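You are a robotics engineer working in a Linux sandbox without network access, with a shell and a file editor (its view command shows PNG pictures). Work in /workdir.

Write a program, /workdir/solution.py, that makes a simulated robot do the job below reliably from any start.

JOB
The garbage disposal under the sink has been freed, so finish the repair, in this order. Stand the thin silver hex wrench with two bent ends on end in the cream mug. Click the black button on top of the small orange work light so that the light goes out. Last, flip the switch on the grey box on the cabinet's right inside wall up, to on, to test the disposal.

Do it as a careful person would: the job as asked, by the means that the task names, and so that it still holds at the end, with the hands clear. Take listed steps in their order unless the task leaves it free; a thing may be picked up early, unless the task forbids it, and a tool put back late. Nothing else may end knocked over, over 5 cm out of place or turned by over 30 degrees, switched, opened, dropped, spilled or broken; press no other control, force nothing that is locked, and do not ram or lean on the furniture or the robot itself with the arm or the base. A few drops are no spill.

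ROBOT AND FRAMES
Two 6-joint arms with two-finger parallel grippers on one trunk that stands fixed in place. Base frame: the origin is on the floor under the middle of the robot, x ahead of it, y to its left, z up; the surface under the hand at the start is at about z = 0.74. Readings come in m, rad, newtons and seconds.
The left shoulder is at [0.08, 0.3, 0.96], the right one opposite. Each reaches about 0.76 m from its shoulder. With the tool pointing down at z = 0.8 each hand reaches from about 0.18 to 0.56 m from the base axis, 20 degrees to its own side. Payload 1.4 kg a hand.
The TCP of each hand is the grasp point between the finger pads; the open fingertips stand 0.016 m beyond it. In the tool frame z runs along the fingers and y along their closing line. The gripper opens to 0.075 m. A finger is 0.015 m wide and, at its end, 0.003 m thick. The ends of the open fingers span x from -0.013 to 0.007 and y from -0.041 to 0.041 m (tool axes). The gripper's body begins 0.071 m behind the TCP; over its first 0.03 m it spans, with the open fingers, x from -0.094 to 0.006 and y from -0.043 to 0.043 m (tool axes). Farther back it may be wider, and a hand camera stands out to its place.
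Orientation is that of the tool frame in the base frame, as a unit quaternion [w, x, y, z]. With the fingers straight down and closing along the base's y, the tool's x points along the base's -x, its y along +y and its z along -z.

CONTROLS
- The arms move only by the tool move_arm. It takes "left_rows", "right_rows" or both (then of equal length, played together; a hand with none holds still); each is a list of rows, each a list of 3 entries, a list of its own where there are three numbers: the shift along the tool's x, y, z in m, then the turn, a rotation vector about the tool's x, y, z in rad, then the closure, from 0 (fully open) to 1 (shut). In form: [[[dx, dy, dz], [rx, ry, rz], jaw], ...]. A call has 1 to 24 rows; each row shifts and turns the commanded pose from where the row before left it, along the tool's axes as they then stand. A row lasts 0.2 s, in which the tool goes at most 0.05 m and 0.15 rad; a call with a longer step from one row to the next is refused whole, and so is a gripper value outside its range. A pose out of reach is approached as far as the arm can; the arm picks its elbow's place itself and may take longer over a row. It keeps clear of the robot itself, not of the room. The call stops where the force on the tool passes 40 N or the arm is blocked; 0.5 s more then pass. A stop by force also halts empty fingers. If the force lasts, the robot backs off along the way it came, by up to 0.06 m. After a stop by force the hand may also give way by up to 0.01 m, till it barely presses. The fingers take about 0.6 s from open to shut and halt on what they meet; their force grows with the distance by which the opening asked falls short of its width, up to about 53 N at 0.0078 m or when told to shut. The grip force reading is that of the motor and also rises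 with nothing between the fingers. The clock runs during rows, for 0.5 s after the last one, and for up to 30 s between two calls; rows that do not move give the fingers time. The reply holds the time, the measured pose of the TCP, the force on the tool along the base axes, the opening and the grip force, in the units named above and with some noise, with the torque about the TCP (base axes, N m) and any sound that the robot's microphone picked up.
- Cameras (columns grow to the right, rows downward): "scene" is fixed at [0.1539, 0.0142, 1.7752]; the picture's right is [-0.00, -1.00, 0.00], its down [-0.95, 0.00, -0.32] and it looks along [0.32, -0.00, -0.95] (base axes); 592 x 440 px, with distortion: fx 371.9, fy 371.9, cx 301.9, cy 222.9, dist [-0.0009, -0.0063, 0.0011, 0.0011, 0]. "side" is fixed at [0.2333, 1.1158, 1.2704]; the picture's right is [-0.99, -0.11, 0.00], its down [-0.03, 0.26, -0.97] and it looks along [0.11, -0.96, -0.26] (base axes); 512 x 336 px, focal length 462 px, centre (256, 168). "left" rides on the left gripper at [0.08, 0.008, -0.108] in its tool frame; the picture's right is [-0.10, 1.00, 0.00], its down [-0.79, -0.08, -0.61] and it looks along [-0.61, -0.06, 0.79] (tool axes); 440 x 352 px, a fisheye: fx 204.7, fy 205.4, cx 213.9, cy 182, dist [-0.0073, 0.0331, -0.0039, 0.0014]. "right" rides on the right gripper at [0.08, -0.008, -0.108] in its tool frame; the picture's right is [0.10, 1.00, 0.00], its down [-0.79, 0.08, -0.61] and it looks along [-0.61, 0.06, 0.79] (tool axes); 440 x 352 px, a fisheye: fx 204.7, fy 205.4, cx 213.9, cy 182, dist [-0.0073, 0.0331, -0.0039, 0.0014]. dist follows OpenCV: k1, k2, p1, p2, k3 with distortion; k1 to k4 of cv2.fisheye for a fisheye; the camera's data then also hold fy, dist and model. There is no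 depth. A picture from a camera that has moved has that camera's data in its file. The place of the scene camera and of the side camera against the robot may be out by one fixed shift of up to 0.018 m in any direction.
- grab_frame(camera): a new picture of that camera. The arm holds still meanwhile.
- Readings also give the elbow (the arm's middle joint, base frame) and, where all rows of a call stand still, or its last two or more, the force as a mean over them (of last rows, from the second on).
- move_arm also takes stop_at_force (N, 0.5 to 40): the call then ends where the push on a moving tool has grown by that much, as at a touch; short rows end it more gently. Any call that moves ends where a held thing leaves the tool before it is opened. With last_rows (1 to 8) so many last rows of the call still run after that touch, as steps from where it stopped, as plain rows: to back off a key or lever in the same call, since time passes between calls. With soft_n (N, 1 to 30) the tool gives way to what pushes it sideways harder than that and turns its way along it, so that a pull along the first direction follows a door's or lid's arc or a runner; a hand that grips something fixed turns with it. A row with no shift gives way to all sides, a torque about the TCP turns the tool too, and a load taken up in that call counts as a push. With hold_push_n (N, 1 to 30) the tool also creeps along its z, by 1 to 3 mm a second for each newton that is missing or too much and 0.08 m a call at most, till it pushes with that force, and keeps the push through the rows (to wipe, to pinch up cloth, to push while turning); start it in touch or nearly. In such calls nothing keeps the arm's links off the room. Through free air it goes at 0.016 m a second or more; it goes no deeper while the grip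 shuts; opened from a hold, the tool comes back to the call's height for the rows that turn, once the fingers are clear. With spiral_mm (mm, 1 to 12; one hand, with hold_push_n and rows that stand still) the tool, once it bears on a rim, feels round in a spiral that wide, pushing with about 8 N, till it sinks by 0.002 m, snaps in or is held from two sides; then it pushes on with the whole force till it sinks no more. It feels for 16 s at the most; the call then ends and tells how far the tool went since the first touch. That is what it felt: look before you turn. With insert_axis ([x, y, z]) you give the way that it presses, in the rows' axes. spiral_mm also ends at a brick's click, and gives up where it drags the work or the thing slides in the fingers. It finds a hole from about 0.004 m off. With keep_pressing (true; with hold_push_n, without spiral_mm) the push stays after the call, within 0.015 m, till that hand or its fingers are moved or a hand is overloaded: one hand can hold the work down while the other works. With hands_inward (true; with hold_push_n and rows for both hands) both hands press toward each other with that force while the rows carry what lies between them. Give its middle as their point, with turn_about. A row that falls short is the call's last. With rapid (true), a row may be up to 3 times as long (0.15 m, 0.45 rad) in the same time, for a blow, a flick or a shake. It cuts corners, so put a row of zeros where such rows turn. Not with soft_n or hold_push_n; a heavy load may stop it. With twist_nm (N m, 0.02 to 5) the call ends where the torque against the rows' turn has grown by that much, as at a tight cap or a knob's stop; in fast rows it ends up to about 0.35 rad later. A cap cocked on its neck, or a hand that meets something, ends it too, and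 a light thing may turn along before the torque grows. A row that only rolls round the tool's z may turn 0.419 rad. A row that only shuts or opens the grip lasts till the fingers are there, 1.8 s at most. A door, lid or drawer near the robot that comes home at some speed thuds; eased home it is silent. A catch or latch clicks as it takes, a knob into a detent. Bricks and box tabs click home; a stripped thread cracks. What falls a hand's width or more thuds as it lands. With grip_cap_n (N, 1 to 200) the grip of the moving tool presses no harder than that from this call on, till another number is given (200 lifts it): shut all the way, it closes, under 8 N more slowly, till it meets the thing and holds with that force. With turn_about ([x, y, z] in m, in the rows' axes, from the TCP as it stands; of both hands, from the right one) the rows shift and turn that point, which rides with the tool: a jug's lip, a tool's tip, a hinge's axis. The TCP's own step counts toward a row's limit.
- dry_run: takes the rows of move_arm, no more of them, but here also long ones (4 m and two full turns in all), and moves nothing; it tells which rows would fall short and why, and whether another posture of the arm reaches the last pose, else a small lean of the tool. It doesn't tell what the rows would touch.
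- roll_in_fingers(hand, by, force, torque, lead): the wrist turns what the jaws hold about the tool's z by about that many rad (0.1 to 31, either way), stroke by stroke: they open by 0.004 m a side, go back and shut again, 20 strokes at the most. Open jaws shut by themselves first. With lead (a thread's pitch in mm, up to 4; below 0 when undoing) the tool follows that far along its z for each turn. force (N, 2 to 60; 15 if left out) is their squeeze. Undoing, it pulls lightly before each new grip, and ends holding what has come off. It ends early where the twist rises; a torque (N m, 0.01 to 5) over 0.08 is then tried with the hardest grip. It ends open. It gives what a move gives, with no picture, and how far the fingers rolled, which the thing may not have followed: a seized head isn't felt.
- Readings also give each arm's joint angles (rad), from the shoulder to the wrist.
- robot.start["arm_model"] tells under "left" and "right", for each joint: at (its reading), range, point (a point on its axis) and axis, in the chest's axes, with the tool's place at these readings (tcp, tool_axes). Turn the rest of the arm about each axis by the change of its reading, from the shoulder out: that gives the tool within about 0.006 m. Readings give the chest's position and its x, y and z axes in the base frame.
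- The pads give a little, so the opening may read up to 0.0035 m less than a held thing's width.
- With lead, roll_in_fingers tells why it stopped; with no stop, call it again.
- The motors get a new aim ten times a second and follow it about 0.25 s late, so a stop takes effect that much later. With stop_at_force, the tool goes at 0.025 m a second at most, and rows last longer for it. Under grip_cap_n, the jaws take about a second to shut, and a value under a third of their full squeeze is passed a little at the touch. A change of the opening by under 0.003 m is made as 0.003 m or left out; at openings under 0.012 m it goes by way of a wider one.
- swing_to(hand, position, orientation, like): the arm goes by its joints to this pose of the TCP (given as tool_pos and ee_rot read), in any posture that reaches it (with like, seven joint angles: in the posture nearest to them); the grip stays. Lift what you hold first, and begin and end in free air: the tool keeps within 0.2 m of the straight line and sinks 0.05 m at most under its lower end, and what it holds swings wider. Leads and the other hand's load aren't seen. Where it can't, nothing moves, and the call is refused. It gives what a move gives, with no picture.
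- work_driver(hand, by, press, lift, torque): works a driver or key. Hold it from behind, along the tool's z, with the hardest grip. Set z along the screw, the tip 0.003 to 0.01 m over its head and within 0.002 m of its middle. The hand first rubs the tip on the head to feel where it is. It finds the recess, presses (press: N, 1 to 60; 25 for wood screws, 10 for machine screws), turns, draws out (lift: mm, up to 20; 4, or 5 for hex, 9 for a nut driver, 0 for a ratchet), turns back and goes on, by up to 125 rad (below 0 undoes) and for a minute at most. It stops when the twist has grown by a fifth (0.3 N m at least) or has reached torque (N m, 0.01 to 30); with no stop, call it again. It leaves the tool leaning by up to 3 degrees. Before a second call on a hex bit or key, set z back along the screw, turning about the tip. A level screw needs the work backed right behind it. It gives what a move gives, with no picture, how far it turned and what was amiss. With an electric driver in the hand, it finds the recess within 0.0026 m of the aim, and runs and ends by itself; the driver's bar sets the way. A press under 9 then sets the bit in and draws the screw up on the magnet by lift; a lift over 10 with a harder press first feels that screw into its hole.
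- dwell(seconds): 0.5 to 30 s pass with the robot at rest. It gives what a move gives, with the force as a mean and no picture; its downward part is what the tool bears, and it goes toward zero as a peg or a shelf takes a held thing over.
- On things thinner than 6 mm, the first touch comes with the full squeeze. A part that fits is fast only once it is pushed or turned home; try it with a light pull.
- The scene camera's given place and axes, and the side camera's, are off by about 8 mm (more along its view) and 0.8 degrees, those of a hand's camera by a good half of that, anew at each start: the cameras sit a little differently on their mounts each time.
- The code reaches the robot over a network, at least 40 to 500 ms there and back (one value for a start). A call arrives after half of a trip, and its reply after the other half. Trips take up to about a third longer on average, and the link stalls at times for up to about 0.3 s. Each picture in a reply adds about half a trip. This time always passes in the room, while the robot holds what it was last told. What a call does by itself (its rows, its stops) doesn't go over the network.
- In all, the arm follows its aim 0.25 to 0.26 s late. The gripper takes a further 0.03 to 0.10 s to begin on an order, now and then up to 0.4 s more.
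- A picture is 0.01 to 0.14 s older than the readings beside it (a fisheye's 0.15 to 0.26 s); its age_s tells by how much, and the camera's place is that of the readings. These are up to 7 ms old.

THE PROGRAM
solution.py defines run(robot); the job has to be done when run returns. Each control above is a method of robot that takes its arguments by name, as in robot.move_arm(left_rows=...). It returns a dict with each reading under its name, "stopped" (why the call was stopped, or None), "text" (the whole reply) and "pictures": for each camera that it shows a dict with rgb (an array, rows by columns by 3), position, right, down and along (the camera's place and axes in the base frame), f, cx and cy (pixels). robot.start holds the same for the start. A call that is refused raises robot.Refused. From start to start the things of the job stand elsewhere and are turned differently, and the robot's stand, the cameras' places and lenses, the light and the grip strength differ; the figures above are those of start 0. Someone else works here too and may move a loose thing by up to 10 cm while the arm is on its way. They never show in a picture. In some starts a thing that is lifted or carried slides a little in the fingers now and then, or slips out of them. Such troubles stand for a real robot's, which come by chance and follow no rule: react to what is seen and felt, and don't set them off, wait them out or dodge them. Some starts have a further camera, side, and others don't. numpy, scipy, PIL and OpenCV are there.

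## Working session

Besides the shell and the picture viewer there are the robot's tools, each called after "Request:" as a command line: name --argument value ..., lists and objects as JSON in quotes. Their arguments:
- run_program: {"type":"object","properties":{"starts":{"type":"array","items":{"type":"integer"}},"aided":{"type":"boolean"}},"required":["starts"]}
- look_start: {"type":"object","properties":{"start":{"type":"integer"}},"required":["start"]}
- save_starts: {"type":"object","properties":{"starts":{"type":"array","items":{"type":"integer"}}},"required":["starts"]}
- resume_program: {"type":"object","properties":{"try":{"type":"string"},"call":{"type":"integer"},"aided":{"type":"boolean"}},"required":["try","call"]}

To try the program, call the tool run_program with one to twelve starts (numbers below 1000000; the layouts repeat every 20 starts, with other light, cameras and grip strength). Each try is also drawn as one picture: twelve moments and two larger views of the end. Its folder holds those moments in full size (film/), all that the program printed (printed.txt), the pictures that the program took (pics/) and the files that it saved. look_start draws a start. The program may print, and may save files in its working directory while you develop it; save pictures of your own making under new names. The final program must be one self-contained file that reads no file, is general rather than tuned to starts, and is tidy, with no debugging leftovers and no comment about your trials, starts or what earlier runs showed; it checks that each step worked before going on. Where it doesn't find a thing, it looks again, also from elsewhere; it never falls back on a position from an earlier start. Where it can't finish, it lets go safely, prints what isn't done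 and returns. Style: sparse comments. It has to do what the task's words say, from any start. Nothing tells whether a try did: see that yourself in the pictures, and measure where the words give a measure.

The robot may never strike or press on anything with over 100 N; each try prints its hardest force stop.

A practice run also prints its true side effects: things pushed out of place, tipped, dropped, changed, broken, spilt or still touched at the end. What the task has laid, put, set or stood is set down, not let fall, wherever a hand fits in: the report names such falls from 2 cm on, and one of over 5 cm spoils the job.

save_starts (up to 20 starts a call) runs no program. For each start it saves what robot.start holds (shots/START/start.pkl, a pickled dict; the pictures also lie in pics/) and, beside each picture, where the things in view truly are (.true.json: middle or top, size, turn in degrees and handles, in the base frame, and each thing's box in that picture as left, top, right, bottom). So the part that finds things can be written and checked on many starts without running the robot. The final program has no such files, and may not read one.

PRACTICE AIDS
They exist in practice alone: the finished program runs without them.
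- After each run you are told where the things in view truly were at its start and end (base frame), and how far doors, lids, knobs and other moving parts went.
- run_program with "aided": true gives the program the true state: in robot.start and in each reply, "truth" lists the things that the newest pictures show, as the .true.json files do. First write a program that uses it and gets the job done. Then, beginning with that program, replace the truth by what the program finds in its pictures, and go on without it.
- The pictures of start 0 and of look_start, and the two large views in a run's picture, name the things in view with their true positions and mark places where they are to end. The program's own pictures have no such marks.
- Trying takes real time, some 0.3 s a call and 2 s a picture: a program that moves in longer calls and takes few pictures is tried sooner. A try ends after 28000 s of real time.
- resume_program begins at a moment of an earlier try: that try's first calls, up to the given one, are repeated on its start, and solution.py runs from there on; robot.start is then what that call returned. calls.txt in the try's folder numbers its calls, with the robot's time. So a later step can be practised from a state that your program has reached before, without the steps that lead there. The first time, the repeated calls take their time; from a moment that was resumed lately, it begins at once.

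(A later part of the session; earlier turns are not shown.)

```bash
cd /workdir/dev && cat p4_robot.py p5_wrench.py
```

```text
# ---------------------------------------------------------------- driving the arms

class Arm:
    """One arm with its camera, and the pose it was last told to hold."""

    def __init__(self, job, hand):
        self.job, self.hand, self.held = job, hand, None
        self.p, self.frame = self.pose()
        self.jaw = float(np.clip(1 - self.opening() / 0.075, 0, 1))
        picture = job.robot.start["pictures"][hand]
        self.eye = HandEye(picture, self.p, self.frame)
        self.eye.learn(picture, self.opening())

    def reading(self, name):
        return np.array(self.job.last[f"{self.hand}_{name}"], float)

    def opening(self):
        return float(self.reading("opening"))

    def joints(self):
        a, s = self.reading("joint angles"), SIDE[self.hand]
        return np.array([-s * a[0], a[1], a[3], a[4], s * (a[5] - np.pi / 2), -s * a[6]])

    def pose(self):
        return self.reading("tool_pos"), forward(self.hand, self.joints())[1]

    def point(self, offset):
        p, frame = self.pose()
        return p + frame @ offset

    def command(self):
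        q = inverse(self.hand, self.p, self.frame, 0.05)
        return self.joints() if q is None else q

    def look(self):
        return self.eye.view(self.job.picture(self.hand), self.opening())

    def play(self, poses, opening=None, pace=0.049):
        """Go through the poses; returns why the arm stopped early, or None."""
        if opening is not None:
            self.jaw = float(np.clip(1 - opening / 0.075, 0, 1))
        steps = [step for leg in zip([(self.p, self.frame)] + poses, poses) for step in spaced(leg, pace)]
        for first in range(0, len(steps), 24):
            batch = [(self.p, self.frame)] + steps[first:first + 24]
            rows = [[(a[1].T @ (b[0] - a[0])).tolist(), rotvec(a[1].T @ b[1]).tolist(), self.jaw]
                    for a, b in zip(batch, batch[1:])]
            reply = self.job.call("move_arm", **{f"{self.hand}_rows": rows})
            stopped = reply["stopped"] or ("fell short" if "out of reach" in reply["text"] else None)
            self.p, self.frame = batch[-1]
            if stopped:
                self.relax()
            if self.held and self.opening() < 0.003:
                self.held = None
                raise Lost("the wrench slipped out of the fingers")
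            if stopped:
                return stopped
        return None

    def relax(self):
        """Take the measured posture as the command, so that the arm presses on nothing."""
        q, s = bounded(self.joints()), SIDE[self.hand]
        self.p, self.frame = forward(self.hand, q)
        try:
            stopped = self.job.call("swing_to", hand=self.hand, position=self.p.tolist(),
                                    orientation=np.roll(Rotation.from_matrix(self.frame).as_quat(), 1).tolist(),
                                    like=[-s * q[0], q[1], 0.0, q[2], q[3], s * q[4] + np.pi / 2, -s * q[5]])["stopped"]
        except self.job.robot.Refused:
            stopped = True
        if stopped:
            self.p, self.frame = self.pose()

    def shift(self, by, pace=0.02, opening=None):
        return self.play([(self.p + by, self.frame)], opening, pace)

    def grip(self, opening):
        return self.play([(self.p, self.frame)], opening)

    def steer(self, goal, opening=None):
        """Go to a commanded posture by the joints."""
        start, goal = self.command(), bounded(goal)
        count = int(np.abs(goal - start).max() / 0.025) + 1
        return self.play([forward(self.hand, q) for q in np.linspace(start, goal, count + 1)[1:]], opening)

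    def reach(self, goal, offset, within, opening=None, tries=6):
        """Correct the command for sag and friction until a point of the tool is measured where this posture has it."""
        if goal is None:
            raise Trouble(f"out of the {self.hand} arm's reach")
        for gain in [1.0] + [0.6] * (tries - 1):
            stopped = self.steer(self.command() + gain * (goal - self.joints()), opening)
            if stopped or self.miss(goal, offset) < within:
                break
        return stopped

    def miss(self, goal, offset):
        p, frame = forward(self.hand, goal)
        return norm(p + frame @ offset - self.point(offset))

    def settle(self, pose, offset, within, opening=None):
        return self.reach(inverse(self.hand, *pose, 0.2), offset, within, opening)

    def sink(self, point, offset, beyond, patience=3):
        """Lower a point of the tool by small steps till it bears near the given place, or is so far beyond it."""
        heights = [self.point(offset)[2]]
        clicks = self.job.clicks
        while len(heights) < 20 and heights[-1] > point[2] - beyond and clicks == self.job.clicks:
            if self.shift(np.r_[0.4 * (point - self.point(offset))[:2].clip(-0.005, 0.005), -0.003]):
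                break
            heights.append(self.point(offset)[2])
            steps = patience if heights[-1] < point[2] + 0.008 else 7
            if len(heights) > steps and heights[-1 - steps] - heights[-1] < 0.003:
                break
        return self.point(offset)[2] - point[2]

    def give(self, offset, force):
        """The joints are soft: this much more command makes a point of the tool push with the given force."""
        return jacobian(self.hand, self.joints(), offset).T @ force / STIFFNESS

    def travel(self, pose, opening=None):
        """Go to a pose through free air."""
        if norm(self.pose()[0] - self.p) > 0.025:
            self.relax()
        room = self.job.room
        room.arms = {name: balls(name, arm.joints(), load=arm.held) for name, arm in self.job.arms.items()}
        goal = inverse(self.hand, *pose)
        path = goal is not None and find_path(room, self.hand, bounded(self.joints()), goal,
                                              max(self.opening(), opening or 0), self.held)
        if not path:
            raise Trouble(f"no clear way for the {self.hand} arm")
        poses = [(self.p, self.frame)] + [forward(self.hand, q) for q in path[1:]]
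        return self.play(spaced(poses, 0.022 if self.held else 0.036), opening)

    def withdraw(self):
        """Back off from low work, first along the fingers."""
        if self.pose()[0][2] < TABLE + 0.16:
            if not self.held:
                self.shift(-0.04 * self.frame[:, 2], 0.012)
            self.shift(max(TABLE + 0.16 + 0.08 * bool(self.held) - self.p[2], 0) * UP)

    def overlook(self, place):
        """A picture of the table round a place from well above it."""
        away = np.arctan2(*(place - root(self.hand))[1::-1])
        for height, tilt in itertools.product((0.26, 0.22), (0.3, 0.6, 0.9)):
            pose = np.r_[place[:2], TABLE + height] - 0.15 * (tilt - 0.3) * heading(away), tool_frame(away, tilt)
            if merit(self.job.room, self.hand, [pose], 0.075, load=self.held):
                self.travel(pose, None if self.held else 0.075)
                return self.look()
        return None

    def park(self, swing=0.8):
        """Go out of the way of the other arm and of the scene camera."""
        room = self.job.room
        self.withdraw()
        for yaw in SIDE[self.hand] * np.arange(swing, -0.3, -0.1):
            pose = root(self.hand) + 0.24 * heading(yaw) + 0.08 * UP, tool_frame(yaw, 0.6)
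            if room.gaps(self.hand, balls(self.hand, inverse(self.hand, *pose), load=self.held))[ARM_BALL_COUNT:].min() > 0.06:
                break
        for _ in range(3):
            if norm(self.p - pose[0]) < 0.005 or not self.travel(pose, None if self.held else 0.075):
                break
        room.arms[self.hand] = balls(self.hand, self.joints(), load=self.held)


def spaced(poses, pace):
    """Poses at even steps along the way through the given ones."""
    legs = [(a, b[0] - a[0], rotvec(a[1].T @ b[1])) for a, b in zip(poses, poses[1:])]
    way = np.cumsum([0] + [max(norm(shift), 0.33 * norm(spin)) + 1e-9 for _, shift, spin in legs])
    steps = []
    for at in np.interp(np.linspace(0, way[-1], int(way[-1] / pace) + 2)[1:], way, np.arange(len(way))):
        (p, frame), shift, spin = legs[min(int(at), len(legs) - 1)]
        part = at - min(int(at), len(legs) - 1)
        steps.append((p + part * shift, frame @ turn(part * spin)))
    return steps


def bounded(q):
    """The posture kept off the joints' stops and off a straight elbow."""
    return np.clip(q, Q_LOW + [0.01, 0.01, 0.13, 0.01, 0.01, 0.01], Q_HIGH - 0.01)


# For each thing: its finder, its height, and the least score in the scene's and in a hand's picture.
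THINGS = {"wrench": (find_wrench, TABLE + ROD, 0.5, 0.55), "mug": (find_mug, MUG_TOP, 0.62, 0.4),
          "light": (find_button, BUTTON_TOP, 0.27, 0.42), "bowl": (find_bowl, BOWL_TOP, 0.4, 1.0)}


class Job:
    """The robot, and what it has seen of the room."""

    def __init__(self, robot):
        self.robot, self.last, self.room, self.clicks = robot, dict(robot.start), Room(), 0
        self.arms = {hand: Arm(self, hand) for hand in SIDE}
        self.cabinets = find_cabinet(View(robot.start["pictures"]["scene"]))
        self.room.cabinet = self.cabinets[0][:2]
        self.scene, self.seen, self.guesses = None, {}, {}

    def call(self, name, **arguments):
        reply = getattr(self.robot, name)(**arguments)
        self.last.update(reply)
        self.clicks += len(re.findall(r"heard:.*click", reply["text"]))
        return reply

    def picture(self, camera):
        time.sleep(0.25)
        return self.call("grab_frame", camera=camera)["pictures"][camera]

    def look(self):
        view = View(self.picture("scene"))
        for arm in self.arms.values():
            view.hide(balls(arm.hand, arm.joints(), load=arm.held))
        return view

    def sight(self, name, view, near=None, radius=0.55):
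        """The place of a thing in a picture (of the wrench also its yaw and handedness), or None."""
        finder, height, *least = THINGS[name]
        *found, score = finder(view, np.r_[(Room.MIDDLE if near is None else near)[:2], height], radius)
        self.guesses[name] = found[0]
        if score < least[view.fisheye]:
            return None
        if name == "mug":
            self.room.posts.update(mug=(found[0], 0.04), handle=(found[0] - 0.012 * UP, 0.07))
        elif name != "wrench":
            self.room.posts[name] = found[0], {"light": 0.032, "bowl": BOWL_R + 0.002}[name]
        return found

    def survey(self, swing=0.8):
        """Park the arms and note the tall things that the scene camera shows."""
        for arm in self.arms.values():
            arm.park(swing)
        self.scene = self.look()
        self.seen = {name: self.sight(name, self.scene) for name in ("mug", "light", "bowl")}

    def surveyed(self, name):
        if name not in self.seen:
            self.seen[name] = self.sight(name, self.scene)
        return self.seen[name]

    def search(self, name):
        """A thing's place from the last survey; else look again with the arms elsewhere, then with the hands."""
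        if not self.surveyed(name):
            self.survey(1.4)
        if self.surveyed(name):
            return self.seen[name]
        for place in [self.guesses[name]] + list(grid([0.33, 0.5], [0.3, 0.1, -0.1, -0.3], [TABLE])):
            arm = self.only("left" if place[1] > 0 else "right")
            view = arm.overlook(place)
            found = view and self.sight(name, view, place, 0.2)
            if found:
                return found
        return None

    def locate(self, name):
        found = self.search(name)
        if not found:
            raise Trouble(f"the {name} is nowhere to be seen")
        return found

    def only(self, hand):
        """This arm, with the other one out of its way."""
        for arm in self.arms.values():
            if arm.hand != hand:
                arm.park()
        return self.arms[hand]


# ---------------------------------------------------------------- step 1: the wrench

def hover_over_wrench(job, grasps, middle, way):
    """Bring a hand close over the wrench, following it where it has been moved."""
    height = 0.1
    for count in range(8):
        arm, pose = job.only(way.hand), drawn_back(pick_pose(middle, way), height)
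        if height < 0.1:
            arm.settle(pose, PINCH, 0.004)
        else:
            arm.travel(pose, 0.075)
        found = job.sight("wrench", arm.look(), middle, 0.14)
        if not found and height == 0.1:
            break
        if not found:
            height = 0.1
            continue
        off = norm(found[0][:2] - middle[:2])
        if count == 0 and off < 0.04:
            job.room.nudge(found[0] - middle)
        middle, yaw, twist = found
        before, way = way, grasps.choose(middle, yaw, way if off < 0.045 else None)
        if off > 0.045 or not alike(way, before) or abs(way.angle - before.angle) > 0.15:
            height = 0.1
        elif height < 0.1 and off < 0.015:
            return arm, middle, way, twist
        else:
            height = 0.04
    raise Lost("the wrench is not where it was")


def take_wrench(job, middle, yaw, missed):
    """Pinch the wrench and lift it; returns the arm that holds it."""
    grasps = Grasps(job.room, list(missed))
    way = grasps.choose(middle, yaw)
    missed.append((middle, way))
    arm, middle, way, twist = hover_over_wrench(job, grasps, middle, way)
    pose = pick_pose(middle, way)
    arm.settle(lifted(pose, 0.018), PINCH, 0.002, 0.03)
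    arm.sink(pose[0] + pose[1] @ PINCH, PINCH, 0.025)
    arm.grip(0.0)
    if not 0.003 < arm.opening() < 0.012:
        arm.grip(0.03)
        raise Lost("the fingers missed the wrench")
    missed.pop()
    arm.held = Held(way.angle, way.reach, np.pi * (twist > 0))
    arm.shift(0.04 * UP, 0.008)
    if way.reach == FREE:
        see_wrench_in_hand(arm)
    arm.shift(0.08 * UP)
    return arm


def lay_wrench(job, arm):
    """Lay the wrench on bare table where it can be taken better."""
    pose = pick_pose(*Grasps(job.room).resting_place(Way(arm.hand, 0.0, arm.held.angle, arm.held.reach), arm.point(PINCH)))
    arm.travel(drawn_back(pose, 0.1))
    arm.settle(lifted(pose, 0.03), PINCH, 0.005)
    arm.sink(pose[0] + pose[1] @ PINCH, PINCH, 0.03)
    arm.shift(0.005 * UP)
    arm.held = None
    arm.grip(0.03)


def see_wrench_in_hand(arm):
    view = arm.look()
    arm.held.measure(view)
    return view


def hover_over_mug(job, arm):
    """Bring the wrench's foot just over the mug, following the mug where it has been moved; returns the tool's frame."""
    room, held = job.room, arm.held
    for _ in range(6):
        top, angle, plan = room.posts["mug"][0], held.angle, best_stand(room, arm.hand, held)
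        if not plan:
            break
        frame = plan[0]
        arm.travel(viewing_pose(top, frame, held))
        found = job.sight("mug", see_wrench_in_hand(arm), top, 0.13)
        if not found:
            view = arm.overlook(top)
            if not (view and job.sight("mug", view, top, 0.2) or job.sight("mug", job.look())):
                break
        elif norm(found[0][:2] - top[:2]) < 0.045 and abs(held.angle - angle) < 0.12:
            arm.settle(viewing_pose(found[0], frame, held), held.foot, 0.006)
            top, found = found[0], job.sight("mug", see_wrench_in_hand(arm), found[0], 0.06)
            if found and norm(found[0] - top) < 0.02:
                arm.settle(stand_pose(found[0], frame, held, 0.02), held.foot, 0.003)
                top, score = find_mug(see_wrench_in_hand(arm), found[0], 0.04)
                if score > 0.3 and norm(top[:2] - found[0][:2]) < 0.02 and abs(held.angle - angle) < 0.2:
                    return frame
    return None


def lower_into_mug(job, arm, frame):
    """Set the wrench on the mug's floor and let go; returns whether it got there."""
    held = arm.held
    top = job.room.posts["mug"][0]
    for above in (-0.025, -0.068):
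        arm.settle(stand_pose(top, frame, held, above), held.foot, 0.004)
    pose = stand_pose(top, frame, held, MUG_FLOOR + ROD - MUG_TOP)
    if arm.sink(pose[0] + frame @ held.foot, held.foot, 0.01, 2) > 0.025:
        return False
    arm.shift(0.005 * UP)
    arm.held = None
    arm.grip(0.022)
    return True


def move_wrench(job, middle, yaw, missed):
    """Take the wrench to the mug, or else lay it better; returns whether it was let go in the mug."""
    arm = take_wrench(job, middle, yaw, missed)
    for _ in range(3 if arm.held.reach > SHAFT / 2 else 0):
        frame = hover_over_mug(job, arm)
        if frame is None:
            break
        if lower_into_mug(job, arm, frame):
            return True
        arm.withdraw()
    lay_wrench(job, arm)
    return False


def stand_wrench(job):
    wrench, missed = job.locate("wrench"), []
    for _ in range(8):
        top = job.locate("mug")[0]
        empty, released = mouth(job.scene, top), False
        job.room.bare = bare_table(job.scene, wrench_line(*wrench))
        try:
            released = move_wrench(job, *wrench[:2], missed)
        except Lost as reason:
            print(f"Starting over, as {reason}.")
        job.survey()
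        filled = job.seen["mug"] and new_in_mouth(empty, mouth(job.scene, job.seen["mug"][0])) > 0.13
        if filled and (released or not job.surveyed("wrench")):
            return
        wrench = job.search("wrench")
        if not wrench and released:
            return
        if not wrench:
            raise Trouble("the wrench is nowhere to be seen")
    raise Trouble("the wrench would not stay in hand")
```

```bash
cd /workdir/dev && cat p3_plan.py
```

```text
# ---------------------------------------------------------------- choosing poses

# A way to take the lying wrench: the yaw of its end on the camera's side, the hand's lean, and the pinch's distance from that end.
Way = namedtuple("Way", "hand end angle reach")
FREE = SHAFT - 0.023


def merit(room, hand, poses, opening, skip=(), load=None):
    """How well the arm can take these poses: up to 2.5, or None if it cannot."""
    free, gap, over = 0.3, 0.04, 0.025
    for pose in poses:
        q = inverse(hand, *pose)
        if q is None or slack(q) < 0.08:
            return None
        spheres = balls(hand, q, opening, load)
        gaps = room.gaps(hand, spheres, skip)
        gaps[TIP_BALLS + NECK_BALLS] += 0.02
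        free, gap, over = min(free, slack(q)), min(gap, gaps.min()), min(over, room.over_clutter(spheres))
        if gap < 0.008:
            return None
    return 1.0 + free / 0.3 + gap / 0.04 + over / 0.05


def pick_pose(middle, way):
    return placed(middle - (way.reach - SHAFT / 2) * heading(way.end), tool_frame(way.end + np.pi, -way.angle), PINCH)


def pick_merit(room, middle, way, skip=()):
    pose = pick_pose(np.r_[middle[:2], TABLE + ROD], way)
    low = merit(room, way.hand, [pose], 0.03, skip)
    high = low and merit(room, way.hand, [drawn_back(pose, 0.04), drawn_back(pose, 0.1)], 0.075, skip)
    return high and min(low, high)


def stand_pose(top, frame, held, above, back=0.0):
    """The hand with the wrench's foot so far above the mug's rim and so far back from its place in the mug."""
    ahead = frame[:, 2] * [1, 1, 0] / norm(frame[:2, 2])
    return placed(top + above * UP - back * ahead + 0.4 * (frame @ (held.foot - PINCH)) * [1, 1, 0], frame, held.foot)


def viewing_pose(top, frame, held):
    """The hand so far back that its camera sees the whole rim."""
    return stand_pose(top, frame, held, 0.035, np.interp(frame[2, 2], [-0.5, -0.2], [0.045, 0.085]))


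def best_stand(room, hand, held, leans=(0.2, 0.28, 0.36)):
    """Tool frame and merit for standing the wrench in the mug, leaning a little away from the hand; or None."""
    top, options = np.r_[room.posts["mug"][0][:2], MUG_TOP], []
    for lean, yaw in itertools.product(leans, np.radians(np.arange(-170, 180, 10))):
        frame = tool_frame(yaw, np.pi / 2 - held.angle - lean)
        poses = [stand_pose(top, frame, held, *at) for at in ((MUG_FLOOR - MUG_TOP,), (0.02,), (-0.02, 0.06))]
        value = merit(room, hand, poses + [viewing_pose(top, frame, held)], 0.03, ("mug", "handle"))
        if value:
            q = inverse(hand, *poses[0])
            options.append((frame, value - 0.1 * abs(q[4]) - 0.1 * abs(q[5]) - 2 * (lean - 0.2)))
    return best_of(options) if options else None


def alike(way, other):
    return way.hand == other.hand and abs(wrap(way.end - other.end)) < 0.3 and way.reach == other.reach


class Grasps:
    """Chooses how to take the wrench: so that it can go straight into the mug, or else so that it can be laid better."""
    UPRIGHT = np.radians([18, 14, 10, 6, 3])
    ANY = np.radians([20, 10, 0, -6, -12, -20, -28, -36, -44])

    def __init__(self, room, missed=()):
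        self.room, self.missed, self.stands = room, missed, {}

    def stand(self, hand, angle):
        if (hand, angle) not in self.stands:
            best = best_stand(self.room, hand, Held(angle, FREE, np.pi / 2), (0.2, 0.28))
            self.stands[hand, angle] = best and best[1]
        return self.stands[hand, angle]

    def options(self, middle, yaw, angles, reaches, skip=()):
        ways = itertools.starmap(Way, itertools.product(SIDE, (yaw, yaw + np.pi), angles, reaches))
        return [(way, value + 0.5 * way.angle) for way in ways for value in [pick_merit(self.room, middle, way, skip)] if value]

    def direct(self, middle, yaw):
        return [(way, min(value, stand) + 0.3 * (value + stand)) for way, value in self.options(middle, yaw, self.UPRIGHT, [FREE])
                for stand in [self.stand(way.hand, way.angle)] if stand]

    def choose(self, middle, yaw, taken=None):
        """The best way, keeping to one already taken where that is sound, and shunning those that missed."""
        loose = partial(self.options, middle, yaw, self.ANY, (FREE, SHAFT / 2, SHAFT - FREE))
        options = self.direct(middle, yaw) or loose() or loose(("handle",))
        if not options:
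            raise Trouble("the wrench is out of reach")

        def likeness(way, other):
            return alike(way, other) * (1 + (way.angle == other.angle))

        missed = [way for place, way in self.missed if norm(place - middle) < 0.04]
        return best_of((way, value + (taken and 2 * likeness(way, taken) or 0) - sum(likeness(way, other) for other in missed))
                       for way, value in options)[0]

    def resting_place(self, way, start):
        """Middle and way for laying the wrench on bare table, from where it can be taken well."""
        spots = []
        for x, y, yaw in grid(np.arange(0.26, 0.6, 0.025), np.arange(-0.35, 0.36, 0.025), np.radians(np.arange(0, 360, 15))):
            middle = np.array([x, y, TABLE + ROD])
            bare = min(self.room.bareness(middle + np.outer([-0.05, 0, 0.05], heading(yaw))).min(), 0.07)
            value = bare > 0.03 and pick_merit(self.room, middle, way._replace(end=yaw))
            if value:
                spots.append((middle, yaw, min(value, 3.2) + 20 * bare - norm(middle - start)))
        spots = sorted(spots, key=lambda spot: -spot[2])[:200]
        spots = [(middle, way._replace(end=yaw), value + best_of(ways)[1])
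                 for middle, yaw, value in spots for ways in [self.direct(middle, yaw)] if ways]
        if not spots:
            raise Trouble("no place to lay the wrench for a better grasp")
        return best_of(spots)[:2]


def best_press(room, button, hands):
    """Hand and tool frame for pressing the button with the shut fingertips."""
    options = []
    for hand, tilt, swing in itertools.product(hands, np.radians(np.arange(-5, 66, 10)), np.radians(np.arange(-60, 61, 20))):
        away = button - root(hand)
        frame = tool_frame(np.arctan2(away[1], away[0]) + swing, tilt)
        pose = placed(button, frame, TIP)
        value = merit(room, hand, [pose, lifted(pose, 0.08), lifted(pose, -0.015)], 0.0, ("light",))
        if value:
            options.append((hand, frame, value - 0.6 * abs(tilt - 0.1) - 0.3 * abs(swing)))
    if not options:
        raise Trouble("the work light is out of reach")
    return best_of(options)[:2]


# The lever's lower outer corner while it is off, about its pivot.
CORNER = np.array([-0.0204, 0.0, -0.0131])
LEAST_BEND = 0.27


class Flick:
    """A way to lift the lever: with the back of the shut fingers, or the outside of the upper open one."""

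    def __init__(self, hand, inward, yaw, rise, roll):
        self.hand, self.frame = hand, tool_frame(inward + yaw, np.pi / 2 + rise, roll)
        self.ahead = heading(inward + yaw)
        self.opening = 0.072 if roll else 0.0
        self.contact = np.array([0.0, 0.0405, 0.008]) if roll else np.array([-0.010, 0.0, 0.007])
        self.style = rise - 0.6 * abs(yaw + 0.2) - (0.1 if roll else 0.2)

    def posture(self, cabinet, back, down=0.011):
        pivot, axes = cabinet
        point = pivot + axes @ CORNER - down * UP - back * self.ahead
        return inverse(self.hand, *placed(point, self.frame, self.contact), LEAST_BEND)

    def short(self, cabinet):
        """By how much the stretched arm stops short of its place under the lever."""
        p, frame = forward(self.hand, self.posture(cabinet, 0.0, 0.0))
        return norm(p + frame @ self.contact - cabinet[0] - cabinet[1] @ CORNER)

    def merit(self, room):
        postures = [self.posture(room.cabinet, back) for back in (0.0, 0.06)]
        if any(q is None for q in postures):
            return -np.inf
        gap = min(np.delete(room.gaps(self.hand, balls(self.hand, q, self.opening)), TIP_BALLS).min() for q in postures)
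        free = min(np.delete(np.minimum(q - Q_LOW, Q_HIGH - q), 2).min() for q in postures)
        return (min(gap, 0.02) / 0.02 + 100 * min(gap - 0.006, 0) + min(postures[0][2] - CRANK, 0.5) + min(free, 0.4)
                - 150 * self.short(room.cabinet) + self.style)


def best_flick(room, hands):
    inward = np.arctan2(room.cabinet[1][1, 0], room.cabinet[1][0, 0])
    leans = [(rise, 0) for rise in (12, 16, 20, 25)] + [(rise, 80) for rise in (-4, 0, 5)]
    options = [Flick(hand, inward, *np.radians([yaw, *lean]))
               for hand, yaw, lean in itertools.product(hands, range(-48, 13, 3), leans)]
    return max(options, key=lambda flick: flick.merit(room))
```

```bash
cd /workdir/dev && cat p2c_things.py p2b_switch.py
```

```text
# ---------------------------------------------------------------- the things on the table

def shifted(image, dx, dy):
    """The image read at an offset, in cells."""
    return np.roll(image, (-int(round(dy)), -int(round(dx))), (0, 1))


def rod_evidence(tones, unseen, step):
    """From 0 to 1: how much a thin grey rod seems to lie along the rows, on plain ground."""
    def smooth(image, along, across):
        return cv2.blur(image, (int(along / step) | 1, int(across / step) | 1))

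    band = smooth(tones, 0.016, 0)
    flank, off = smooth(band, 0, 0.004), 0.008 / step
    sides = shifted(flank, 0, off), shifted(flank, 0, -off)
    ridge, jump = flank - (sides[0] + sides[1]) / 2, np.abs(sides[0] - sides[1])
    rough = smooth(np.abs(np.gradient(band[..., 0], axis=0)), 0, 0.008) * (0.003 / step)
    beside = (shifted(rough, 0, 0.013 / step) + shifted(rough, 0, -0.013 / step)) / 2
    value = np.maximum(rough - 1.5 * beside - 0.35 * jump[..., 0], 0) + np.maximum(-ridge[..., 2] - 0.7 * ridge[..., 1] - jump[..., 2], 0)
    value *= np.exp(-(np.maximum(np.abs(ridge[..., 1:]).max(2) - 0.2, 0) / 0.1) ** 2)
    return np.where(smooth(unseen, 0.012, 0.012) > 0.2, 0.3, value / (value + 0.05))


def find_wrench(view, near, radius):
    """Middle, yaw, handedness and score of the lying wrench; scales allow for a wrong height of a hand's camera."""
    step, scales = (0.0015, np.arange(0.88, 1.13, 0.03)) if view.fisheye else (0.002, [1.0])
    table, best = view.table_tone(near, min(radius, 0.35)), (near, 0.0, 1, 0.0)
    for angle in np.radians(np.arange(0, 90, 3)):
        points = level(near, radius + 0.07, step, near[2], angle)
        pixels = view.pix(points)
        tones = sample(view.log, pixels) @ TONES - table
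        unseen = np.float32(~view.inside(pixels) | (sample(view.hidden, pixels) > 0.1))
        ground = cv2.blur(np.float32((tones[..., 0] > -0.45) & (norm(tones[..., 1:]) < 0.22) | (unseen > 0)), (int(0.04 / step),) * 2)
        rods = rod_evidence(tones, unseen, step), rod_evidence(cv2.transpose(tones), cv2.transpose(unseen), step).T
        for quarter, (along, across, ground, points) in enumerate([(*rods, ground, points),
                                                                   (rods[1].T[::-1], rods[0].T[::-1], ground.T[::-1], points.swapaxes(0, 1)[::-1])]):
            shaft = [shifted(along, x / step, 0) for x in (-0.04, -0.02, 0, 0.02, 0.04)]
            beyond = shifted(along, 0.077 / step, 0) + shifted(along, -0.077 / step, 0)
            shaft = np.maximum((np.mean(shaft, 0) + np.min(shaft, 0)) / 2 - 0.2 * beyond, 0)
            shaft *= np.minimum(ground / 0.7, 1) * (norm(points - near) < radius)
            for scale in scales:
                legs = {(a, b): shifted(across, a * scale * SHAFT / 2 / step, b * scale * 0.016 / step) for a in (-1, 1) for b in (-1, 1)}
                for twist in (-1, 1):
                    pair = legs[1, twist], legs[-1, -twist]
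                    value = shaft * ((pair[0] + pair[1] + np.minimum(*pair)) / 3 - 0.2 * (legs[1, -twist] + legs[-1, twist]))
                    if value.max() > best[3]:
                        middle = view.p + (points.reshape(-1, 3)[value.argmax()] - view.p) / scale
                        best = middle, angle + quarter * np.pi / 2, twist, float(value.max())
    return best[:3] + (np.sqrt(best[3]),)


def wrench_line(middle, yaw, twist):
    corners = np.array([[-SHAFT / 2, -twist * LEG, 0], [-SHAFT / 2, 0, 0], [SHAFT / 2, 0, 0], [SHAFT / 2, twist * LEG, 0]])
    return strokes(middle + corners @ rz(yaw).T, 0.015).reshape(-1, 3)


class Held:
    """The wrench in the fingers: its shaft's angle from tool x toward z, its free length, its legs' roll, its skew."""

    def __init__(self, angle, reach, roll):
        self.state, self.grey = np.array([angle, reach, roll, 0.0]), None

    @staticmethod
    def corners(states):
        angle, reach, roll, skew = states.T[..., None]
        shaft = np.hstack([np.cos(angle), skew, np.sin(angle)])
        leg = np.hstack([-np.sin(roll) * np.sin(angle), np.cos(roll), np.sin(roll) * np.cos(angle)])
        end = PINCH + reach * shaft
        return end - SHAFT * shaft - LEG * leg, end - SHAFT * shaft, end, end + LEG * leg

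    @property
    def angle(self):
        return self.state[0]

    @property
    def reach(self):
        return self.state[1]

    @property
    def foot(self):
        return np.mean(self.corners(self.state[None])[2:], 0)[0]

    def balls(self):
        upper_tip, upper, end, _ = (corner[0] for corner in self.corners(self.state[None]))
        return np.c_[np.vstack([np.linspace(upper, end, 5)[1:-1], (upper + upper_tip) / 2, self.foot]), [0.006] * 3 + [0.012] * 2]

    def measure(self, view):
        """Follow the wrench where it has slid or turned in the fingers; returns how well it shows."""
        p, frame = view.tool
        spread = np.array([0.06, 0.005, 0.25 if self.grey is None else 0.06, 0.02])

        def rod(a, b, first, count, capped):
            """How well the outline of a rod shows, and the colour along its middle."""
            aside = np.cross(b - a, (a + b) / 2 - view.p)[:, None, None]
            aside *= ROD / norm(aside)[..., None]
            line = a[:, None, None] + np.linspace(first, 0.92, 3 * count).reshape(count, 3, 1) * (b - a)[:, None, None]
            cap = b[:, None, None] + np.linspace(-0.6, 0.6, 3)[:, None] * aside
            outline = np.concatenate([line + aside, line - aside] + [cap] * 2 * capped, 1)
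            edges = np.where(view.clear(outline[:, :, 1]), view.edginess(outline), 0.2)
            return edges.mean(1), view.tones(line)[..., 1:].mean(2)

        def fit(states):
            upper_tip, upper, end, tip = (corner @ frame.T + p for corner in self.corners(states))
            foot, colour = rod(end, tip, 0.25, 3, True)
            if self.grey is not None:
                foot *= np.exp(-0.5 * (norm(colour - self.grey) / 0.08) ** 2).mean(1)
            shaft = rod(p + frame @ PINCH + 0 * end, end, 0.2, 5, False)[0]
            return 0.45 * foot + 0.3 * shaft + 0.25 * rod(upper, upper_tip, 0.6, 3, True)[0], colour

        def score(states):
            return fit(states)[0] - 0.04 * np.log1p((((states - self.state) / spread) ** 2).sum(1))

        tries = grid(np.arange(-0.6, 1.8, 0.05), np.arange(self.state[1] - 0.006, 0.112, 0.0015), self.state[2:3],
                     self.state[3] + np.linspace(-0.04, 0.04, 5))
        starts = [self.state, tries[in_parts(score, tries).argmax()]]
        state, value = best_of(climb(score, start, spread * [0.8, 0.6, 1, 1], 10) for start in starts)
        if self.grey is None:
            self.state, self.grey = state, fit(state[None])[1][0].mean(0)
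        elif value > score(self.state[None])[0] + 0.04:
            self.state = state
        return fit(self.state[None])[0][0]


def ramp(value, low, high):
    return np.clip((value - low) / (high - low), 0, 1)


def share(view, points, test, table, unseen=0.5):
    """How far the colours at these points (..., point, xyz) pass a test."""
    return np.where(view.clear(points), test(*np.moveaxis(view.tones(points) - table, -1, 0)), unseen).mean(-1)


def find_circles(view, near, radius, depth, step, circle, kind, look_of):
    """Middles and scores of level circles within radius of near and depth of its height that have the right colours."""
    table = view.table_tone(near, min(radius + 0.1, 0.35))

    def score(places):
        strength = view.edginess(places[:, None, None] + circle, kind, 0.04)
        strength = np.where(view.clear(places[:, None] + circle[:, 1]), strength, 0.2).mean(1)
        return np.sqrt(strength * look_of(view, places, table)) - 0.03 * ((places[:, 2] - near[2]) / (depth + 0.005)) ** 2

    places = np.concatenate([level(near, radius, step, near[2] + rise).reshape(-1, 3)
                             for rise in np.linspace(-depth, depth, 2 * round(depth / 0.008) + 1)])
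    places = places[(norm(places[:, :2] - near[:2]) < radius) & view.inside(view.pix(places), -20)]
    if not len(places):
        return [(near, 0.0)]
    view.blur(np.clip(0.4 * step * view.focal[0] / norm(near - view.p), 0.7, 4))
    starts = peaks(places, in_parts(score, places), 0.02, 5)
    view.blur(0.7)
    return [climb(score, start, [step / 2, step / 2, depth / 8 + 0.001], 7, 80) for start in starts]


def cream(bright, red, yellow):
    green = 0.57 * yellow - 0.82 * red
    return ramp(green, 0.0, 0.03) * ramp(green, 0.2, 0.12) * ramp(yellow, -0.13, -0.07) * ramp(bright, -1.4, -1.1)


def mug_look(view, places, table):
    within, rim, outside = (places[:, None] + ring(r, 4).reshape(-1, 3) for r in (0.026, MUG_R, 0.052))
    return (share(view, within, cream, table) * share(view, rim, lambda bright, *_: ramp(bright, -0.6, -0.3), table, 0.8)
            * (1 - 0.7 * share(view, outside, cream, table)))


def mug_outline(view, top, axes):
    eye, radius = (view.p - top) @ axes, MUG_R + 0.0018
    facing = np.arctan2(eye[1], eye[0])
    rim = ring(radius, 24) @ rz(facing).T
    parts = [(ring(MUG_R - 0.0018, 24), DARKER)] * int(eye[2] > 0.012)
    near = rim[:, 1, :2] @ eye[:2] > radius ** 2
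    parts += [(rim[~near], GREENER), (rim[near], BRIGHTER)]
    if near.any():
        graze = np.arccos(radius / norm(eye[:2]))
        left, right = (radius * heading(facing + a) for a in (-graze, graze))
        parts += [(strokes([left - 0.085 * UP, left], 0.01), GREENER), (strokes([right, right - 0.085 * UP], 0.01), GREENER)]
    return shown(view, [(part @ axes.T + top, kind) for part, kind in parts])


def find_mug(view, near, radius):
    """The middle of the mug's rim, and a score."""
    fits = find_circles(view, near, radius, 0.024 * view.fisheye, 0.005, ring(MUG_R - 0.002, 20), DARKER, mug_look)
    if not view.fisheye:
        return best_of(fits)
    return best_of(fit_mug(view, top) for top, _ in sorted(fits, key=lambda fit: -fit[1])[:3])


def fit_mug(view, top):
    """The mug's place from its whole outline, which may lean in the picture of a hand that is not where it reads."""
    spread = np.array([0.02, 0.02, 0.02, 0.07, 0.07, 0.01])
    outline, kind = mug_outline(view, top, np.eye(3))
    if len(outline) < 15:
        return top, 0.0
    view.blur(2.0)
    step, _ = climb(lambda steps: view.edginess(moved(outline - top, steps) + top, kind).mean(1) - 0.004 * ((steps / spread) ** 2).sum(1),
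                    np.zeros(6), spread * [0.4, 0.4, 0.25, 0.8, 0.8, 0.1], 14, 200)
    view.blur(0.7)
    top, _, value = fit_body(view, mug_outline, top, np.eye(3), spread, step)
    return top, value * ramp(mug_look(view, top[None], view.table_tone(top, 0.2))[0], 0.0, 0.3)


def mouth(view, top):
    """The brightness in and round the mug's mouth, less its slow changes."""
    bright = view.tones(level(top, 0.045, 0.001, top[2]))[..., 0]
    return cv2.GaussianBlur(bright, (0, 0), 1.0) - cv2.GaussianBlur(bright, (0, 0), 10.0)


def new_in_mouth(empty, now):
    """How strongly something shows in the mug's mouth that was not there while it was empty."""
    within = norm(level(np.zeros(3), 0.045, 0.001, 0.0)) < MUG_R
    empty = min((shifted(empty, *by) for by in grid(range(-3, 4), range(-3, 4))), key=lambda image: np.abs(image - now)[within].sum())
    beyond = np.maximum(ndimage.minimum_filter(empty, 3) - now, now - ndimage.maximum_filter(empty, 3))
    return np.percentile(beyond[within], 98.5)


def bowl_look(view, places, table):
    def white(bright, red, yellow):
        return ramp(-yellow, 0.04, 0.1) * ramp(bright, -0.5, -0.2)

    def tan(bright, red, yellow):
        return ramp(red + yellow, -0.13, -0.07) * ramp(bright, -0.7, -0.4)

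    within, outside = (places[:, None] + ring(r, 4).reshape(-1, 3) for r in (0.06, 0.092))
    return share(view, within, white, table) * ramp(share(view, outside, tan, table), 0.0, 0.6)


def find_bowl(view, near, radius):
    return best_of(find_circles(view, near, radius, 0.0, 0.007, ring(BOWL_R, 24), BRIGHTER, bowl_look))


def bare_table(view, wrench):
    """For each cell of the table, the distance to the nearest one that is not plain table top."""
    points = level(Room.MIDDLE, Room.RADIUS, Room.STEP, TABLE + 0.005)
    tones = view.tones(points) - view.table_tone(Room.MIDDLE, 0.35)
    bright, red, yellow = np.moveaxis(cv2.GaussianBlur(tones, (0, 0), 0.8), -1, 0)
    rough = np.abs(bright - cv2.GaussianBlur(bright, (0, 0), 2.5))
    tan = (red < 0.06) & (yellow < 0.1) & ((red + yellow > -0.12) | (bright > 0.0))
    plain = view.clear(points) & tan & (bright > -0.5) & (rough < 0.09)
    if wrench is not None:
        plain |= np.min([norm(points[..., :2] - point[:2]) for point in wrench], 0) < 0.014
    return ndimage.distance_transform_edt(ndimage.median_filter(plain, 3)) * Room.STEP


def dimming(before, after, button):
    """By how much the table round the work light has gone darker: area times loss of brightness."""
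    points = level(button, 0.36, 0.004, TABLE)
    points = points[(norm(points[..., :2] - button[:2]) < 0.36) & before.clear(points) & after.clear(points)]
    change = before.tones(points)[:, 0] - after.tones(points)[:, 0]
    change -= np.median(change)
    return (change * (np.abs(change) > 0.08)).sum() * 0.004 ** 2


def button_look(view, places, table):
    def orange(bright, red, yellow):
        return ramp(yellow, 0.2, 0.45) * ramp(red, 0.03, 0.12) * ramp(yellow - red, 0.08, 0.22) * ramp(bright, -1.0, -0.7)

    def dark(bright, red, yellow):
        return ramp(-bright, 0.5, 0.9) * ramp(yellow, 0.7, 0.35)

    circle, eye = ring(0.0115, 4).reshape(-1, 3), view.p - places.mean(0)
    around = places[:, None] + circle[circle @ eye > -0.008 * abs(eye[2])] - 0.004 * UP
    return share(view, around, orange, table) ** 2 * share(view, places[:, None] + ring(0.003, 1)[0], dark, table, 0.2)


# The work light about the top of its button.
LIGHT_BODY = np.vstack([grid([a - 0.0236, 0.0236 - a], [b - 0.0144, 0.0144 - b], [c - 0.0768, -0.004 - c])
                        for a, b, c in 0.004 * (1 - np.eye(3))])
LIGHT_FOOT = grid([-0.029, 0.029], [-0.0237, 0.0237], [-0.087, -0.0745])


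def light_outline(view, top, axes):
    button = np.vstack([ring(BUTTON_R, 4).reshape(-1, 3) - drop * UP for drop in (0.001, 0.004)])
    body, foot, button = (points @ axes.T + top for points in (LIGHT_BODY, LIGHT_FOOT, button))
    hull, foot = cv2.convexHull(np.float32(view.pix(body))), silhouette(view, foot, 0.01)
    beside = np.array([cv2.pointPolygonTest(hull, tuple(pixel), True) < -2 for pixel in view.pix(foot[:, 1])])
    return shown(view, [(silhouette(view, body, 0.01), 2 * REDDER), (foot[beside], DARKER), (silhouette(view, button, 0.01), -REDDER)])


def find_button(view, near, radius):
    """The middle of the top of the work light's button, and a score."""
    fits = find_circles(view, near, radius, 0.016 * view.fisheye, 0.003, ring(BUTTON_R + 0.0005, 12), -REDDER, button_look)
    if not view.fisheye:
        return best_of(fits)
    return best_of(fit_light(view, top, value) for top, value in sorted(fits, key=lambda fit: -fit[1])[:2])


def fit_light(view, top, first):
    """The button's distance, from the size of the whole light."""
    tries = grid(np.linspace(-0.2, 0.2, 17), [-0.07, 0, 0.07])
    steps = np.c_[tries[:, :1] * (top - view.p), tries[:, 1:] * UP]
    starts = []
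    view.blur(1.5)
    for axes in map(rz, np.arange(0, np.pi, 0.21)):
        outline, kind = light_outline(view, top, axes)
        if len(outline):
            values = view.edginess(moved(outline - top, steps) + top, kind, 0.15).mean(1)
            starts.append((axes, steps[values.argmax()], values.max()))
    view.blur(0.7)
    if not starts:
        return top, 0.0
    top, _, value = best_of(fit_body(view, light_outline, top, axes, np.r_[[0.03] * 3, 0.06, 0.06, 0.2], step)
                            for axes, step, _ in sorted(starts, key=lambda start: -start[2])[:2])
    return top, (value + first) / 2


# ---------------------------------------------------------------- the switch

# About the lever's pivot: x into the cabinet, y to the left, z up.
PLATE = grid([0], [-0.040, 0.030], [-0.054, 0.054])
LABEL = grid([0], [-0.0318, 0.0218], [0.038, 0.0514])
BOX = grid([0.002, 0.0423], [-0.0353, 0.0253], [-0.0495, 0.0495])
LEVER = grid([-0.024, 0], [-0.003, 0.003], [-0.0033, 0.0033])
OFF, ON = np.radians(-25), np.radians(25)


# Edges that tell where the cabinet stands: the mat on its floor, the foot and hinge side of the door, the stile.
MAT = strokes([[0.25, 0.472, -0.29], [0.063, 0.458, -0.29], [0.088, 0.085, -0.29], [0.25, 0.096, -0.29]], 0.06)
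JOINERY = np.concatenate([strokes(line, 0.07) for line in ([[-0.121, -0.07, -0.264], [-0.143, -0.5, -0.264]],
                                                           [[-0.105, -0.0645, 0.15], [-0.105, -0.0645, -0.26]],
                                                           [[-0.064, -0.026, 0.15], [-0.064, -0.026, -0.29]])])


def find_cabinet(view):
    """Likely places of the switch's pivot with the cabinet's axes, best first."""
    outline = np.concatenate([MAT, JOINERY])
    kind = np.repeat([REDDER, DARKER], [len(MAT), len(JOINERY)], 0)

    def score(tries):
        steps = np.c_[tries[:, :2], np.tile([SWITCH_Z, 0, 0], (len(tries), 1)), tries[:, 2]]
        return view.edginess(moved(outline, steps), kind, 0.08).mean(1)

    view.blur(3.0)
    tries = grid(np.arange(0.45, 1.0, 0.016), np.arange(-0.7, 0.7, 0.016), np.radians(np.arange(-72, 73, 4)))
    starts = peaks(tries, in_parts(score, tries), 0.06, 5)
    view.blur(1.2)
    fits = sorted((climb(score, x, [0.008, 0.008, 0.03], 8) for x in starts), key=lambda fit: -fit[1])
    view.blur(0.7)
    return [(np.r_[x[:2], SWITCH_Z], rz(x[2]), value) for x, value in fits]


def switch_outline(view, pivot, axes, angle):
    """The switch's edges that this camera can see; with no angle, all but the lever's."""
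    eye = (view.p - pivot) @ axes

    def around(corners, length):
        return (silhouette(view, corners @ axes.T + pivot, length) - pivot) @ axes

    plate, label, box = around(PLATE, 0.012), around(LABEL, 0.008), around(BOX, 0.012)
    middle = box[:, 1]
    through = eye + (middle - eye) * (eye[0] / (eye[0] - middle[:, 0]))[:, None]
    beside = ((through < PLATE[0] - 0.003) | (through > PLATE[-1] + 0.003))[:, 1:].any(1)
    parts = [(plate, BRIGHTER), (label[label[:, 1, 2] < 0.051], YELLOWER * [2, 1, 1, 1]),
             (box[beside & (middle[:, 0] > 0.04) & (middle[:, 1] > -0.015)], DARKER)]
    if angle is not None:
        lever = around(LEVER @ ry(angle).T, 0.005)
        parts += [(lever[lever[:, 1, 0] < -0.003], YELLOWER)] * 2
    return shown(view, [(part @ axes.T + pivot, kind) for part, kind in parts])


def fit_switch(view, pivot, axes, doubt, angle):
    """Pivot, axes and score of the switch in a hand's picture, within doubt of where it is expected."""
    spread = np.r_[[doubt] * 3, [0.02 + 2 * doubt] * 3]
    outline, kind = switch_outline(view, pivot, axes, angle)
    if len(outline) < 15:
        return pivot, axes, 0.0
    sight = (pivot - view.p) / norm(pivot - view.p)
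    side = np.cross(sight, UP) / norm(np.cross(sight, UP))
    across = np.arange(-doubt, doubt, 0.006 * norm(pivot - view.p) + 0.0005)
    turns = np.linspace(-1, 1, 3 + 2 * (doubt > 0.02)) * min(0.02 + 2.5 * doubt, 0.12)
    steps = grid(across, across, np.linspace(-doubt, doubt, 5), turns)
    steps = np.c_[steps[:, :3] @ [side, np.cross(sight, side), sight], steps[:, 3:] * sight]
    values = in_parts(lambda part: view.edginess(moved(outline - pivot, part) + pivot, kind).mean(1), steps)
    values -= 0.004 * ((steps / spread) ** 2).sum(1)
    return best_of(fit_body(view, partial(switch_outline, angle=angle), pivot, axes, spread, start)
                   for start in steps[np.argsort(-values)[[0, 1, 3, 8]]])


def lever_is_up(view, pivot, axes):
    lever = silhouette(view, LEVER @ ry(ON).T @ axes.T + pivot, 0.005)
    lever = lever[((lever[:, 1] - pivot) @ axes[:, 0] < -0.012) & view.clear(lever).all(1)]
    nudges = grid(*[[-0.001, 0, 0.001]] * 3)[:, None, None]
    return view.edginess(lever + nudges, YELLOWER * [0, 1, 1, 1]).mean(1).max() if len(lever) > 2 else 0.0
```

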